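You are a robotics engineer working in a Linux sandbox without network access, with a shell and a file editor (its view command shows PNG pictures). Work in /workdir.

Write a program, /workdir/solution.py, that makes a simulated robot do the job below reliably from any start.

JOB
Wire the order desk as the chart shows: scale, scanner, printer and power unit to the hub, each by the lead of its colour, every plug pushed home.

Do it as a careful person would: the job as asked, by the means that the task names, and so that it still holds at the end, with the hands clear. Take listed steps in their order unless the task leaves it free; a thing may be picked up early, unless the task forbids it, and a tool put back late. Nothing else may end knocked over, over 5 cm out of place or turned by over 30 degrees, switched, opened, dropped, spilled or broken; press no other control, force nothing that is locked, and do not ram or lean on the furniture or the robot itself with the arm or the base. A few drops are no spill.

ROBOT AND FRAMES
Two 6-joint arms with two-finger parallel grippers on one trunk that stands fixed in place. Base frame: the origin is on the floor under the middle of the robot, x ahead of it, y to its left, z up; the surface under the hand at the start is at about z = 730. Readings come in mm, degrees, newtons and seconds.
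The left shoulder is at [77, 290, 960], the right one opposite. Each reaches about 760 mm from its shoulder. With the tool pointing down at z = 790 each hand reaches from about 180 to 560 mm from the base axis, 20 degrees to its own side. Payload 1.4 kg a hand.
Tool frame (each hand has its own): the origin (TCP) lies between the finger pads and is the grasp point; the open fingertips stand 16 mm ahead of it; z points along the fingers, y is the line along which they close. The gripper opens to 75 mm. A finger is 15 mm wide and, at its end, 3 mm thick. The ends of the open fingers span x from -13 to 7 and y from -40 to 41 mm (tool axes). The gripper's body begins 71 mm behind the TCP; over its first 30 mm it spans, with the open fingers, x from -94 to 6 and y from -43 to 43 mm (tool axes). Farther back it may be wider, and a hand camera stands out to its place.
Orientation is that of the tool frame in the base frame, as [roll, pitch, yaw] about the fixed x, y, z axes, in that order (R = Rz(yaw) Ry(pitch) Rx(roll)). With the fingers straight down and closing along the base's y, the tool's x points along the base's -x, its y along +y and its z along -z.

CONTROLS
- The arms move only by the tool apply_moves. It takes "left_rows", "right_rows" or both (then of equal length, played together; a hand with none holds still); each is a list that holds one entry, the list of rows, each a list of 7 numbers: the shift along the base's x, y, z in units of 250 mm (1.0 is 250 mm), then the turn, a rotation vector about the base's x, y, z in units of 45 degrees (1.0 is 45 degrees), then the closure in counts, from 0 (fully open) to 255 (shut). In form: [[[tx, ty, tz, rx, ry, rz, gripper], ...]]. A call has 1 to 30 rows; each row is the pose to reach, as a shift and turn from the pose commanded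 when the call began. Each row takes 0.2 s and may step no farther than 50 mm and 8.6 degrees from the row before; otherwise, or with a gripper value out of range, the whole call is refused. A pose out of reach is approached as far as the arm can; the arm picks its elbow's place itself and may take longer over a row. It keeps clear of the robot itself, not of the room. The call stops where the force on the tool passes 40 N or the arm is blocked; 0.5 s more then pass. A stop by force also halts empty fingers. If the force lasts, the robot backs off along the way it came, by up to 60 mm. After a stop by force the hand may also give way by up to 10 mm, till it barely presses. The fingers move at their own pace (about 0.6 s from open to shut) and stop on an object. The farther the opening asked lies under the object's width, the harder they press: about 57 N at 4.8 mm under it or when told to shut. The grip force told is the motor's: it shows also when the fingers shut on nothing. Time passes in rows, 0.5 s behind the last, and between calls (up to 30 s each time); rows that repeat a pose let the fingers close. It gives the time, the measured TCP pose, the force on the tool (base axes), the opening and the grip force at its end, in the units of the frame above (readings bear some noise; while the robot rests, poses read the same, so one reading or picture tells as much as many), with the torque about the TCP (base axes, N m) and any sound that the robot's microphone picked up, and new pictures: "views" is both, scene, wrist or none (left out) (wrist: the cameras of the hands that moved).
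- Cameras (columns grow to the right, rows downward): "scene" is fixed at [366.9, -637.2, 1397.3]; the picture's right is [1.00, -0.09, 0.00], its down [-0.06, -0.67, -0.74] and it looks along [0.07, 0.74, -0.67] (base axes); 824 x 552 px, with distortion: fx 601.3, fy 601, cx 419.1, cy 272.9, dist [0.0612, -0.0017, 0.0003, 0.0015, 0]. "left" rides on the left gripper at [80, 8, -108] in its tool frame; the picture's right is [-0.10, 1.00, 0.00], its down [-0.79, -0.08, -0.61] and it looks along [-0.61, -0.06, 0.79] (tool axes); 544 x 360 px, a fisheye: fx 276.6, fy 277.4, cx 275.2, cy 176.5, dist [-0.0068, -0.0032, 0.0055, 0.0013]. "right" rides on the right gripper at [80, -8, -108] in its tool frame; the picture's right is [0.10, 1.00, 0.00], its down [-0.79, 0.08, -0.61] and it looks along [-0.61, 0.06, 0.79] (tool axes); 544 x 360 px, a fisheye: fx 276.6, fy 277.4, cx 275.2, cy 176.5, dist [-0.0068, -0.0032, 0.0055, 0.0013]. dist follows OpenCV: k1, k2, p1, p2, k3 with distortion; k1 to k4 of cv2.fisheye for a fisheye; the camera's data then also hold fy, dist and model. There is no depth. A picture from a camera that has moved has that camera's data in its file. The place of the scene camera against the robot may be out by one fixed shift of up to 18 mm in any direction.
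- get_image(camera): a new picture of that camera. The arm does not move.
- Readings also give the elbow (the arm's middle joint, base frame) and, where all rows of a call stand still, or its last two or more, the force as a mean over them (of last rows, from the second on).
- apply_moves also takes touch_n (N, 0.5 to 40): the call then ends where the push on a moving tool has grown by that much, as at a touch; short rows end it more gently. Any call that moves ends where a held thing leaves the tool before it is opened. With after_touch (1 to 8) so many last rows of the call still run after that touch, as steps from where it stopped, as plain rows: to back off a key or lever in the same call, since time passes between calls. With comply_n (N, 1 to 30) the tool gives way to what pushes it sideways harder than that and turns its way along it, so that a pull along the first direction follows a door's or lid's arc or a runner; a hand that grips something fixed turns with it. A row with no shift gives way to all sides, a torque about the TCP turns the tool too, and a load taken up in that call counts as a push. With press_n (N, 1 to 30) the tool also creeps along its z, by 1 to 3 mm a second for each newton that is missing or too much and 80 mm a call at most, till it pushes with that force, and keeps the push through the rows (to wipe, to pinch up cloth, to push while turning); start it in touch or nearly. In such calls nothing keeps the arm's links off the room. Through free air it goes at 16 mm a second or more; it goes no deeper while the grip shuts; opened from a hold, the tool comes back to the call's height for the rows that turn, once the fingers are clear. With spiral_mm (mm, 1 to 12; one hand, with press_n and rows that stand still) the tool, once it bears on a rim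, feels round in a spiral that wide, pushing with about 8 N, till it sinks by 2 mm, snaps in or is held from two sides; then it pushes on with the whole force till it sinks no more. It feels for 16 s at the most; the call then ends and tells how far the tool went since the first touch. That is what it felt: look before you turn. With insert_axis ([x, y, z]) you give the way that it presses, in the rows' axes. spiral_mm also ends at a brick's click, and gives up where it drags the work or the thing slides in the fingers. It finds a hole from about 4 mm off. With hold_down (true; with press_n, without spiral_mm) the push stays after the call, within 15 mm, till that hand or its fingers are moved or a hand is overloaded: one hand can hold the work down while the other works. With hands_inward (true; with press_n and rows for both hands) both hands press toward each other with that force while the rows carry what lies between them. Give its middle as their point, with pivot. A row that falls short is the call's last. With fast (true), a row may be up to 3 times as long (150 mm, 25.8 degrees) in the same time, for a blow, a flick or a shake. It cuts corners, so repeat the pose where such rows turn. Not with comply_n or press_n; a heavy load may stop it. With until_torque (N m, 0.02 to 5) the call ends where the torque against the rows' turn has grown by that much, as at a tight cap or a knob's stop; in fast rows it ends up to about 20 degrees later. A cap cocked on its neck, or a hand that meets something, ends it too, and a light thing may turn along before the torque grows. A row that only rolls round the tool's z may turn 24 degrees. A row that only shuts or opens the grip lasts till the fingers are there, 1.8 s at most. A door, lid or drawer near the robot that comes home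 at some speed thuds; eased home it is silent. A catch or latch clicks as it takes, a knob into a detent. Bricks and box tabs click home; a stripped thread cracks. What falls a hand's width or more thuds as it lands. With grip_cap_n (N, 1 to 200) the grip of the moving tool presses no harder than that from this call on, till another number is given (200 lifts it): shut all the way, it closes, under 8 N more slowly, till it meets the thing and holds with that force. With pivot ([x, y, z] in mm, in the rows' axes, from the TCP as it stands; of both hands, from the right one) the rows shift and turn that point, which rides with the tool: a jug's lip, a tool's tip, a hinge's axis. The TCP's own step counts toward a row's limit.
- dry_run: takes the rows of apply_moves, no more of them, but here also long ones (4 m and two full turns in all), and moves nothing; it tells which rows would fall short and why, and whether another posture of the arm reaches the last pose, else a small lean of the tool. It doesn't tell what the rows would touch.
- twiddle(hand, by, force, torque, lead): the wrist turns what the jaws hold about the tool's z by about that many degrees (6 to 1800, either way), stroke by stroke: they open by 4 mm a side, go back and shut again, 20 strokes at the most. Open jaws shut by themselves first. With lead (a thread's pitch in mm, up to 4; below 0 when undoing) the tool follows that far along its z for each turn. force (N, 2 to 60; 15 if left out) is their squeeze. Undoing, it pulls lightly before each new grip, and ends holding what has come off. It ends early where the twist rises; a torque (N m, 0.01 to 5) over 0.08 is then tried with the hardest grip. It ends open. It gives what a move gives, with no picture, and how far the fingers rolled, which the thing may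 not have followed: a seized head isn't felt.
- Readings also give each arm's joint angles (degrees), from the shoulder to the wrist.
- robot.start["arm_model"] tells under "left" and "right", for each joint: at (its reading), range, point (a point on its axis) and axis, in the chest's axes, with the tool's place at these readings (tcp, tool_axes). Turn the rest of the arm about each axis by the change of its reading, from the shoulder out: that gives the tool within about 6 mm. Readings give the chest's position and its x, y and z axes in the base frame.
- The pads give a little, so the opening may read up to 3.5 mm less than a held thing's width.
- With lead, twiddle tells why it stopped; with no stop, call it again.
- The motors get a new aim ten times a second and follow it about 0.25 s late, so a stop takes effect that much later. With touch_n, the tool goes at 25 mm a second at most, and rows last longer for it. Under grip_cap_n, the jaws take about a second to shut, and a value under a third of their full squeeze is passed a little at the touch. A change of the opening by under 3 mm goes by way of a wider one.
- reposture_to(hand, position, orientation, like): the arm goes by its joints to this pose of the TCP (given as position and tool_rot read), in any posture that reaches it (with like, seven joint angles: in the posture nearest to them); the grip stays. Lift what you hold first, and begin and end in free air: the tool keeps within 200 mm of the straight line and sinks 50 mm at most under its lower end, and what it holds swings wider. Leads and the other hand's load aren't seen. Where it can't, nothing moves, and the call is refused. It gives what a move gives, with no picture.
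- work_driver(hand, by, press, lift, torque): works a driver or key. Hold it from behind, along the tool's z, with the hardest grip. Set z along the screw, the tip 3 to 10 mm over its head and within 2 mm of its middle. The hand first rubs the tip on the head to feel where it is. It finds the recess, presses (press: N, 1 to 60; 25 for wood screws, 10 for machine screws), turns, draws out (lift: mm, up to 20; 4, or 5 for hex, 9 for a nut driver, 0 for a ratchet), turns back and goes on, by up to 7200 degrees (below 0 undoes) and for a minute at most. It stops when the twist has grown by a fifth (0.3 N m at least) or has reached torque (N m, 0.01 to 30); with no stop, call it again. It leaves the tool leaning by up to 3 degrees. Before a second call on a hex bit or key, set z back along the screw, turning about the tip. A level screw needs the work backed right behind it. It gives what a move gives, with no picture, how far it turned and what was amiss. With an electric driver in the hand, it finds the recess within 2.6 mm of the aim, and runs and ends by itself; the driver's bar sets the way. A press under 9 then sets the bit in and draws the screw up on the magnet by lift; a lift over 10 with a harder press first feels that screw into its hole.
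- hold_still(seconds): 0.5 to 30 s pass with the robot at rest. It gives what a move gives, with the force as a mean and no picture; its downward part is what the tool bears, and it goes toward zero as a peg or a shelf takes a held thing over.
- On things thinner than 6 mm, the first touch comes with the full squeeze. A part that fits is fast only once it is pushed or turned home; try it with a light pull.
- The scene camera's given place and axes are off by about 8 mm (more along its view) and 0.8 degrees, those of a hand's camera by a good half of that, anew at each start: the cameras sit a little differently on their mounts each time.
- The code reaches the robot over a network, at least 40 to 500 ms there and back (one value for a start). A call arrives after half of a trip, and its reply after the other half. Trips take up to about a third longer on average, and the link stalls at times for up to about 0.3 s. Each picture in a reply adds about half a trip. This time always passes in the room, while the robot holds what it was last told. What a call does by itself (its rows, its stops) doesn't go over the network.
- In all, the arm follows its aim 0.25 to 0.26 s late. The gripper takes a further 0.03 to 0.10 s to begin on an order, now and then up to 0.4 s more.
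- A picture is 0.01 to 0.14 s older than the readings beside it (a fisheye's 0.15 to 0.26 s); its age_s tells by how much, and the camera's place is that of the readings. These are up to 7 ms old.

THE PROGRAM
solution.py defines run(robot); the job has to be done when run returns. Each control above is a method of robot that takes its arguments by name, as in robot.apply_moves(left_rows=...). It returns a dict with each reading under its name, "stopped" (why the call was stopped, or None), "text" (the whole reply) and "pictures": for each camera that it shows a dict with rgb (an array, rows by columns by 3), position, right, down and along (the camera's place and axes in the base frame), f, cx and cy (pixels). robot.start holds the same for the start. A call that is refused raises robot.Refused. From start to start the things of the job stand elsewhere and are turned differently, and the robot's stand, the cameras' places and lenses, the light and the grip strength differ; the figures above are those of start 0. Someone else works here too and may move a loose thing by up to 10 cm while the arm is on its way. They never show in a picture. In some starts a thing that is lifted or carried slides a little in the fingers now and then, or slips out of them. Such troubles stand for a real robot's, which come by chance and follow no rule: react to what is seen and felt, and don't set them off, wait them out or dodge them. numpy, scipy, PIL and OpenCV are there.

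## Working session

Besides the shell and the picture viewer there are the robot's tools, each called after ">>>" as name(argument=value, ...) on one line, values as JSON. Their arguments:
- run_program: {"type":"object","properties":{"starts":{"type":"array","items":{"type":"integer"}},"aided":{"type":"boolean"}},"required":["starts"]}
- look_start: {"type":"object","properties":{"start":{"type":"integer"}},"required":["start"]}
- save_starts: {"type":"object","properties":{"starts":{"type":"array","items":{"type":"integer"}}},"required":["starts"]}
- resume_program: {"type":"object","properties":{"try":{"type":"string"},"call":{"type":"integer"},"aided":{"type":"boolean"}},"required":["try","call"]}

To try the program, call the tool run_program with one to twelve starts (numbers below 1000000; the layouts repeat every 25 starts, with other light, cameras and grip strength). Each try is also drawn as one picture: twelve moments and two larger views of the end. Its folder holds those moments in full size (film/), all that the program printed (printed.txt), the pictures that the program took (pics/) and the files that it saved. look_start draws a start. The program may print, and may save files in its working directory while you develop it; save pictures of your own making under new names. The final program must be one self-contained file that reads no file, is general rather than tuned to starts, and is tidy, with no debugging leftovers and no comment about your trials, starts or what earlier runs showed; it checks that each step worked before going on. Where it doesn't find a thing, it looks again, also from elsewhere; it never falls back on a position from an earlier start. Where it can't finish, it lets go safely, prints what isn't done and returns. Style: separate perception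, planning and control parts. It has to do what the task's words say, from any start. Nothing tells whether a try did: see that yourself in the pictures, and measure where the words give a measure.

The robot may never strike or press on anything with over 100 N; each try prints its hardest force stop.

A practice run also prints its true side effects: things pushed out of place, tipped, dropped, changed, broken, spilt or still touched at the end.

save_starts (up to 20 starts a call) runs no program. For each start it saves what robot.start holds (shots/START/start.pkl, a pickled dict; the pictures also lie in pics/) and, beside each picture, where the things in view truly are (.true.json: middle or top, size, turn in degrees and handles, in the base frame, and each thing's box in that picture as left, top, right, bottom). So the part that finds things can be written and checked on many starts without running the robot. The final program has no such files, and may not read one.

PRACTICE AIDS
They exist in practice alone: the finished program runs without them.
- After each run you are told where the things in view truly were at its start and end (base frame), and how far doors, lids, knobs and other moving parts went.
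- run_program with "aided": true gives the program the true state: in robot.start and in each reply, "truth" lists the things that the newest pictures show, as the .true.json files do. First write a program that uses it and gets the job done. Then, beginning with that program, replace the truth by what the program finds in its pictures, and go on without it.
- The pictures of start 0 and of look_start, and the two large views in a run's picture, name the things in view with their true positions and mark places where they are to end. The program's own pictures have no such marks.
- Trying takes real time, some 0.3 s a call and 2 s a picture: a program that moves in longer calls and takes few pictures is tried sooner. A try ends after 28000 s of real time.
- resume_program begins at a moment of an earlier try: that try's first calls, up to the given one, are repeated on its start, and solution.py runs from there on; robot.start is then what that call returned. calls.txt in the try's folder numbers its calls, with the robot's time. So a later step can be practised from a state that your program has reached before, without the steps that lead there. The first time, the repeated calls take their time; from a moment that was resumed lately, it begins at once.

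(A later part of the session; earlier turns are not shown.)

View /workdir/v/a.png

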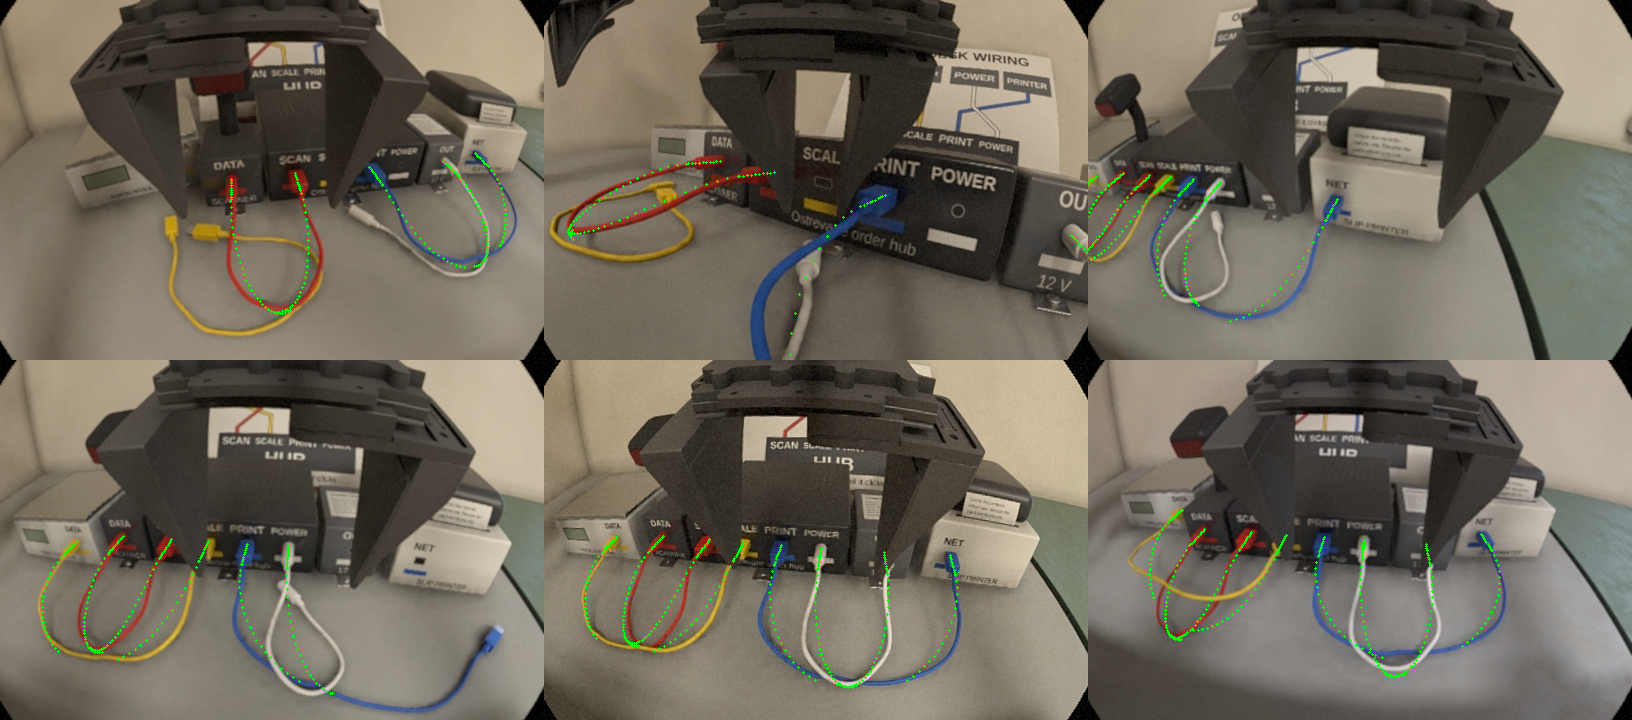

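```bash
cd /workdir && cat runs/01[1-5]_*/log.txt | grep -oE "\['.*\]$" | sed -E 's/[0-9.-]+/N/g' | sort | uniq -c | sort -rn | head -30; cat /tmp/q.py; sed -n 1,60p runs/013_start19/log.txt | cut -c1-200
```

```text
     95 ['bank', 'scale', 'printer'] [[N, N, N], [N, N, N], [N, N, N]]
     87 ['stopped in row N (left hand): the force on the tool passed its limit at N N (the readings are from after the stop); the commanded pose is now the measured one']
     18 ['the left forearm leant on something, up to N N']
     17 ['heard: snap']
     12 ['stopped in row N (right hand): the arm was blocked; the commanded pose is now the measured one']
      9 ['heard: snap', 'stopped in row N (right hand): the arm was blocked; the commanded pose is now the measured one']
      7 ['stopped in row N (left hand): the arm was blocked; the commanded pose is now the measured one']
      3 ['heard: snap', 'stopped in row N (left hand): the arm was blocked; the commanded pose is now the measured one']
      3 ['bank', 'scale'] [[N  N   N]
      1 ['stopped in row N (left hand): the arm was blocked (hand on something outside); the commanded pose is now the measured one']
      1 ['heard: snap', 'stopped in row N (left hand): the force on the tool passed its limit at N N (the readings are from after the stop); the commanded pose is now the measured one']
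      1 ['heard: pop']
      1 ['bank'] [[N N  N]]
      1 ['bank', 'scale'] [[N, N, N], [N, N, N]]
      1 ['bank', 'scale'] [[N  N  N]
      1 ['bank', 'scale'] [[ N N   N]
      1 ['bank', 'scale', 'printer'] [[ N  N   N]
      1 ['bank', 'scale', 'printer'] [[ N   N   N]
exec(open('/workdir/rv.py').read())
st=pickle.load(open('/workdir/shots/0/start.pkl','rb'))
r=Run('013_start0');LK={s:Linkage(st,s) for s in ('left','right')}
v=r.view(410);err=Pose(*v.l['read']).step_to(v.tool)
for p in ([493.9,218.8,780.7],[503.3,217.4,772.2],[507.4,216.7,769.4]):
    T=Pose(v.tool.R,np.array(p)+err[3:]);a=LK['left'].solve(T,LK['left'].at)
    print([round(v.desk.clearance(q[None]),0) for q in LK['left'].wrist_points(a)])
out=[]
for l in r.looks:
    v=r.view(l['n']);a=LK[l['side']].solve(v.tool,LK[l['side']].at)
    if v.desk.names: out.append((round(v.desk.clearance(LK[l['side']].wrist_points(a))),l['n'],l['load'] and l['load'][1]))
print(sorted(out)[:40])
ims=[]
for d,n in (('013_start0',367),('013_start0',333),('013_start14',228),('013_start14',201),('013_start19',None),('013_start1',None)):
    r=Run(d);n=n or r.looks[-2]['n'];v=r.view(n);M=Pose()
    TP=[p for p in true_plugs(v.l['truth']) if p.middle[2]<745]
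    plugs={}
    for q in PORTS:
        if q not in v.desk.seated:
            c=[p for p in TP if p.colour==q.colour and p.shape is q.shape]
            if c: plugs[q]=c[0]
    O=Outlook(v.desk,plugs)
    im=np.clip(v.rgb,0,255).astype(np.uint8);im=(255*(im/255)**.7).astype(np.uint8)[:,:,::-1].copy()
    for q,L in O.leads().items():
        for px in v.pixel(L.points): cv2.circle(im,tuple(px.round().astype(int)),1,(0,255,0),-1)
    print(d,n,[(q.colour[0]+q.device[:3],filled(v,v.desk,q)) for q in PORTS if v.desk.knows(q)])
    print('   ',{q.colour[0]+q.device[:3]:{o.colour[0]+o.device[:3]:round(c,1) for o in O.seated for c in [O.clash(o,MATE[o] in O.seated,q,False)] if c>.1} for q in O.plugs})
    ims.append(im[::-1,::-1])
grid(ims,3)
    #1 t=2 l 5 [291.0, 151.0, 879.6] F [-0.4, 0.7, -0.2] gap 75.0 
   look #2 l False [0. 0. 0. 0. 0. 0.]
    #3 t=5 r 4 [290.8, -149.6, 879.1] F [0.5, 1.2, 0.4] gap 75.0 
   look #4 r {'hub': 20, 'power': 7} [ 0.92  0.56 -0.19  0.26 -0.15  1.67]
CHECKPOINT 4
    #5 t=8 r 4 [310.1, -291.9, 881.6] F [2.5, 0.0, 0.5] gap 75.0 
    #6 t=10 l 5 [353.5, 55.8, 870.1] F [-1.5, 1.3, -0.5] gap 75.0 
   look #7 l {'hub': 28, 'scanner': 13, 'power': 9, 'scale': 22} [ 1.53  2.16  4.82  6.22  5.49 -3.37]
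    #8 t=14 l 7 [337.5, 237.6, 875.1] F [2.1, -0.9, -0.2] gap 75.0 
   look #9 l {'hub': 29, 'scanner': 7, 'scale': 23} [-0.28  3.63  4.36  5.61 -0.66 -3.28]
    #10 t=18 r 7 [330.7, -124.2, 868.1] F [-1.2, -0.8, -0.2] gap 75.0 
   look #11 r {'hub': 22, 'scanner': 10, 'printer': 13, 'scale': 7} [-0.66  1.28  2.88 -3.14 -4.95  1.19]
    #12 t=22 r 7 [332.3, -307.3, 870.0] F [0.4, 0.3, 0.5] gap 75.0 
   look #13 r {'hub': 31, 'printer': 8} [-0.12  0.28  3.47 -5.43 -2.11  1.78]
PLUGS r/sca(363,69|10|0.94) r/hub(377,3|10|0.93) w/hub(452,-82|-3|0.87) w/pow(446,-153|-4|0.87) y/sca(394,309|6|0.93) y/hub(411,132|6|0.92) b/hub(414,-210|5|0.82) b/pri(425,-388|0|0.78) missing []
 map ['bank', 'scale', 'printer'] [[486.2, -56.4, -1.3], [476.4, 168.3, 1.3], [485.0, -281.3, -8.0]]
STEP #13 t=22 real=36 white hub right tilt 42 cost 0.3 [452. -82. 736.] yaw -4 
    #15 t=26 r 9 [441.7, -79.3, 780.9] F [-0.4, -1.7, 1.7] gap 23.8 
   look #16 r {'hub': 26, 'scanner': 12, 'power': 9, 'printer': 13} [-2.64  1.68  2.85 -2.38 -8.71 -1.86]
  sight [('barrel', np.float32(0.88), array([0.31, 1.18, 0.  ]))]
    #17 t=28 r 2 [444.9, -72.6, 762.3] F [-1.1, -1.4, 1.2] gap 23.8 
    #18 t=30 r 2 [446.0, -72.5, 754.1] F [-0.2, 0.3, 1.6] gap 23.8 
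    #19 t=31 r 3 [445.7, -71.8, 747.9] F [-0.3, -1.5, 1.3] gap 23.8 
  down [-0.41 -0.2   0.14] pitch 0.5
    #20 t=32 r 1 [447.6, -70.7, 748.7] F [-0.4, -0.8, 0.1] gap 10.3 
   look #21 r {'hub': 14, 'scanner': 12, 'power': 9, 'printer': 11} [-2.76  1.39  2.89 -1.98 -8.93 -0.98]
  load gap 10.3 tight 0.57 [-2.   1.2 -1.2] [-0.  -0.8  3. ] loose 0.49 [0.  1.2 0.7] [-0.3 -7.1  2.3]
    #22 t=34 r 3 [444.8, -74.3, 766.6] F [-1.4, -1.6, -0.6] gap 10.2 
    #23 t=36 r 6 [410.5, -114.2, 803.4] F [-0.3, -0.1, 0.2] gap 10.2 
   look #24 r {'hub': 32, 'scanner': 12, 'power': 9, 'printer': 16, 'scale': 2} [-2.49  1.31  3.1  -3.85 -6.33 -0.45]
  load gap 10.2 tight 0.64 [-0.  -0.3 -0.7] [ 0.   0.7 -0.7] loose 0.83 [ 0.6 -0.7 -0.9] [ 0.   0.9 -1.7]
    #25 t=39 r 6 [445.5, -117.2, 781.2] F [-0.1, -0.1, 0.1] gap 10.3 
   look #26 r {'hub': 31, 'scanner': 12, 'power': 9, 'printer': 16} [-2.59  1.2   3.07 -3.74 -7.04 -0.35]
  load gap 10.3 tight 0.81 [ 0.  -0.  -0.1] [ 0.  -0.1  0.2] loose 0.81 [ 0.6  0.  -0.2] [ 0.  -0.3  0.3]
  before [-8.07 -0.57 -1.04] room 9.9
    #27 t=42 r 8 [456.0, -116.8, 782.0] F [-1.6, -0.3, -1.1] gap 10.3 
  touch [0. 0.] [ 2.46 -0.02 -0.13] promise 0.99
    #28 t=44 r 4 [460.7, -116.7, 783.3] F [-1.7, 0.5, -2.0] gap 10.5 
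   try [5.97 0.04 1.47]
    #29 t=46 r 6 [466.1, -116.4, 782.3] F [0.0, 0.3, -0.4] gap 10.5 ['stopped in row 6 (right hand): the arm was blocked; the commanded pose is now the measured one']
   home [12.75  0.55  0.72] False
    #30 t=49 r 9 [471.8, -117.7, 784.9] F [-19.8, -2.9, 1.3] gap 10.5 ['heard: snap']
   rock [14.38 -0.81  3.08] True
    #31 t=51 r 5 [467.6, -116.0, 782.6] F [-0.6, -0.1, 1.0] gap 10.5 
   relaxed [14.    1.08  0.35]
ENTERED right barrel [ 2.46 -0.02 -0.13]
   look #32 r {'hub': 33, 'scanner': 12, 'power': 9, 'printer': 15} [-2.54  1.25  3.22 -3.52 -7.62 -0.49]
  load gap 10.5 tight 0.83 [ 0.1  0.  -0.3] [ 0.   0.6 -0.3] loose 0.77 [ 0.5  0.2 -7.7] [-0.  15.7 -0.5]
HOME white hub right [ 4.35  0.47 -0.07] yaw 0.2 pitch -0.7 roll -0.3
    #33 t=53 r 1 [467.5, -116.6, 781.6] F [-1.7, 0.0, 0.2] gap 24.4 
    #34 t=55 r 5 [448.7, -117.2, 817.3] F [0.9, -1.1, -0.6] gap 24.4 
   look #35 r {'hub': 36, 'scanner': 12, 'power': 9, 'printer': 12} [-2.65  1.28  2.87 -2.94 -8.61 -0.79]
SEAT w/hub [3.7 0.  0.3] 0.85
CHECKPOINT 35
    #36 t=57 r 6 [313.7, -283.6, 873.4] F [-0.7, 0.1, -1.6] gap 24.4 
    #37 t=60 l 7 [330.6, 58.4, 871.9] F [-1.0, 1.7, -0.7] gap 75.0 
   look #38 l {'hub': 20, 'scanner': 13, 'power': 9, 'printer': 7, 'scale': 27} [ 1.64  2.04  5.02  6.28  9.38 -3.55]
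    #39 t=63 l 5 [303.8, 217.7, 874.2] F [-0.4, 0.3, -0.6] gap 75.0 
    #40 t=65 r 7 [337.7, -114.4, 870.3] F [-1.5, -0.3, 0.1] gap 74.5 
   look #41 r {'hub': 26, 'scanner': 12, 'printer': 14, 'scale': 7} [-0.74  0.91  3.4  -2.78 -5.94  0.97]
```

```bash
cd /workdir && cat lay.py | head -40; ls; ls shots | head -50 | tr '\n' ' '
```

```text
import json,glob,numpy as np
for s in range(25):
    T={}
    for f in glob.glob(f'shots/{s}/pics/*.true.json'):
        for t in json.load(open(f))['things']:
            T[(t['name'],tuple(t['centre']))]=t
    line=f'{s:2d} '
    for c in('yellow','red','white','blue'):
        ps=sorted([t for t in T.values() if t['name']==c+' plug'],key=lambda t:-t['centre'][1])
        line+=c[0].upper()+':'+' '.join('(%d,%d,%d|%d|%d)'%(*t['centre'][:2],t['centre'][2]-730,(t['yaw']+90+180)%360-180,t['size'][2]) for t in ps)+' '
    for n in('postal scale','slip printer'):
        for t in T.values():
            if t['name']==n: line+=' %s(%d,%d|%d)'%(n[:2],*t['centre'][:2],t['yaw']+90)
    print(line)
A.pkl
A_keep.pkl
T.pkl
T0.pkl
__pycache__
ba0.py
ba1.pkl
ba1.py
ba2.py
banks.py
boot.py
build.py
build_t.py
build_t2.py
build_t3.py
cal_plug.py
cal_plug2.py
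clean_t.py
dev.py
exp.py
fr.py
fr2.py
fr3.py
fr4.py
geo.py
grip.py
head.py
head2.py
headviews.pkl
inh.py
kin.py
lay.py
lib.py
meas_t.py
mont.py
pics
probe.py
runs
rv.py
sets.pkl
shim.py
shots
sol_013.py
solution.py
src
src_013
start0
t1.py
t_find.py
top.py
v
0 1 10 11 12 13 14 15 16 17 18 19 2 20 21 22 23 24 3 4 5 6 7 8 9 
```

```bash
cd /workdir && python --version && grep -hE '^(SEAT |   home|   rock|   relaxed|ENTERED)' runs/013_*/log.txt | head -120; python - <<'E'
import json,glob
T={}
for f in glob.glob('/workdir/shots/0/pics/*.true.json'):
    for t in json.load(open(f))['things']: T[t['name']]=t
for k,t in T.items(): print(k,{a:b for a,b in t.items() if a not in('name','box')})
E
```

```text
Python 3.13.15
   home [ 9.6  -1.13  1.41] False
   rock [14.21 -1.64  1.32] True
   relaxed [14.21 -1.64  1.32]
ENTERED right network [ 2.04 -0.55  0.91]
SEAT b/pri [ 0.2 -0.4  1. ] 0.88
   home [9.33 1.44 3.95] True
   relaxed [ 9.66 -0.26  0.68]
ENTERED left USB-A [1.91 0.25 1.04]
SEAT r/hub [-0.7 -0.2  1.3] 0.94
   home [ 9.54 -0.01  0.09] False
   rock [13.7  -0.37  0.44] True
   relaxed [13.7  -0.37  0.44]
ENTERED left jack [ 1.42 -0.11 -1.1 ]
SEAT r/sca [ 0.6 -0.1  1. ] 0.98
   home [8.97 2.64 3.45] False
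   rock [12.99  2.78  3.48] True
   relaxed [12.48 -0.91  1.11]
ENTERED left network [2.21 0.09 0.6 ]
SEAT b/hub [-2.4 -0.3  2.1] 0.92
   home [11.98 -0.29  0.82] False
   rock [14.19 -0.66  0.7 ] True
   relaxed [14.19 -0.66  0.7 ]
ENTERED right barrel [ 2.62 -1.82  1.53]
SEAT w/pow [ 4.  -0.   0.2] 0.87
   home [14.89  3.31  3.31] True
   relaxed [14.47 -0.33  0.88]
ENTERED left barrel [ 2.42 -0.16 -0.38]
SEAT w/hub [ 2.4 -0.   0.9] 1.00
   home [12.36  0.28  4.37] False
   rock [19.88  0.46  2.48] False
   relaxed [21.16 -0.88  0.09]
   home [12.12 -1.    6.81] False
   rock [12.09 -0.67  5.84] False
   relaxed [12.65 -0.02 -2.31]
   home [12.6   0.01  4.63] False
   rock [19.74  0.44  2.23] False
   relaxed [21.09 -1.93 -0.01]
   home [20.74  0.26  2.1 ] False
   rock [24.71 -0.43 -0.34] False
   relaxed [24.71 -0.43 -0.34]
   home [12.34  3.12  3.89] False
   rock [12.24  2.99  3.8 ] False
   relaxed [11.99  0.29 -1.5 ]
   home [12.41  2.35  6.41] False
   rock [12.27  2.48  6.26] False
   relaxed [12.85  0.54 -0.57]
   home [13.32 -0.2   7.12] False
   rock [13.08 -0.12  6.37] False
   relaxed [13.03 -1.13 -0.45]
   home [13.43 -1.25  7.21] False
   rock [13.1  -0.77  6.25] False
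   relaxed [12.12  0.04 -1.03]
   home [13.29 -0.08  7.46] False
   rock [12.96 -0.07  5.89] False
   relaxed [15.72  1.01 -0.6 ]
   home [13.01  1.41  6.04] False
   rock [13.11  1.12  4.25] False
   relaxed [11.08  1.26 -4.4 ]
   home [13.29 -0.85  8.54] False
   rock [13.14 -0.69  7.71] False
   relaxed [12.94 -0.1  -2.45]
   home [13.52 -0.89  9.2 ] False
   rock [13.11 -0.85  7.24] False
   relaxed [10.48  2.45 -2.81]
   home [14.05 -0.45  6.7 ] False
   rock [13.83 -0.66  6.43] False
   relaxed [13.12 -2.32 -1.51]
   home [13.88 -0.91  5.98] False
   rock [13.93 -0.67  5.55] False
   relaxed [13.32 -0.52 -1.12]
   home [13.92 -0.56  7.13] False
   rock [13.84 -0.73  6.43] False
   relaxed [10.49  0.65 -4.09]
   home [14.01 -2.76  6.74] False
   rock [14.08 -2.61  6.27] False
   relaxed [14.07 -0.22 -2.19]
   home [14.1  -0.35  6.16] False
   rock [14.12 -0.2   3.85] False
   relaxed [14.09 -0.32 -0.7 ]
   home [14.12 -3.5   8.33] False
   rock [13.88 -3.3   6.28] False
   relaxed [15.71  0.78 -1.31]
   home [13.7   1.31  7.15] False
   rock [13.1   1.15  6.26] False
   relaxed [13.59  2.38 -1.89]
   home [13.74 -1.75  7.1 ] False
   rock [13.99 -1.31  3.58] False
   relaxed [12.15 -2.25 -0.56]
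   home [13.65  0.84  5.81] False
   rock [13.41  0.81  5.66] False
   relaxed [12.79  1.75 -4.12]
   home [13.78 -0.49  7.78] False
   rock [13.56 -0.78  7.  ] False
   relaxed [13.54  0.37 -0.46]
   home [13.84 -1.58  6.72] False
   rock [13.79 -1.34  5.68] False
   relaxed [12.82  0.3  -2.94]
   home [13.66  0.11  6.19] False
   rock [13.43 -0.01  5.84] False
   relaxed [13.85 -1.46 -1.26]
   home [4.36 0.87 2.07] False
   rock [4.27 1.1  2.56] False
   relaxed [ 3.26 -0.09 -1.24]
   home [10.45  2.84  1.56] False
   rock [11.97  2.92  1.95] True
   relaxed [11.93  0.07  0.03]
ENTERED left USB-A [ 4.28  0.61 -0.17]
SEAT r/hub [2.8 0.2 0.5] 0.90
   home [6.66 0.01 0.54] False
   rock [10.11 -0.53  0.64] True
   relaxed [10.11 -0.53  0.64]
ENTERED left USB-C [ 1.89 -0.07  1.27]
SEAT y/sca [ 1.5 -0.4  0.6] 0.89
   home [8.42 1.3  0.1 ] False
   rock [13.11  1.29  0.27] True
   relaxed [13.11  1.29  0.27]
ENTERED right barrel [ 2.77 -0.98 -2.71]
SEAT w/pow [2.7 0.1 0.5] 0.98
   home [13.45  0.1   1.93] True
   relaxed [13.91  0.59  0.37]
red lead {'centre': [350.0, 150.0, 733.0], 'corners': [[405.0, 100.0, 735.0], [422.0, 170.0, 736.0], [317.0, 184.0, 732.0], [304.0, 140.0, 732.0]], 'top_z': 736.0}
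red plug {'centre': [426.0, 95.0, 735.0], 'size': [17.0, 10.0, 47.0], 'yaw': -103.0, 'tilt': 90, 'foot_top_z': [730.0, 740.0]}
yellow lead {'centre': [396.0, 335.0, 732.0], 'corners': [[465.0, 241.0, 735.0], [480.0, 416.0, 734.0], [376.0, 406.0, 732.0], [366.0, 264.0, 732.0]], 'top_z': 735.0}
yellow plug {'centre': [486.0, 239.0, 735.0], 'size': [17.0, 10.0, 47.0], 'yaw': -95.0, 'tilt': 90, 'foot_top_z': [730.0, 740.0]}
blue lead {'centre': [348.0, -180.0, 732.0], 'corners': [[410.0, -279.0, 736.0], [438.0, -106.0, 736.0], [346.0, -100.0, 732.0], [316.0, -253.0, 732.0]], 'top_z': 736.0}
blue plug {'centre': [462.0, -109.0, 736.0], 'size': [15.0, 12.0, 51.0], 'yaw': -99.0, 'tilt': 90, 'foot_top_z': [730.0, 742.0]}
white lead {'centre': [397.0, 35.0, 733.0], 'corners': [[456.0, -11.0, 736.0], [467.0, 60.0, 736.0], [365.0, 70.0, 732.0], [352.0, 22.0, 732.0]], 'top_z': 736.0}
white plug {'centre': [489.0, 56.0, 736.0], 'size': [12.0, 12.0, 48.0], 'yaw': -100.0, 'tilt': 90, 'foot_top_z': [730.0, 742.0]}
slip printer {'centre': [635.0, -228.0, 794.0], 'size': [150.0, 180.0, 128.0], 'yaw': -97.0, 'tilt': 0, 'foot_top_z': [730.0, 858.0]}
```

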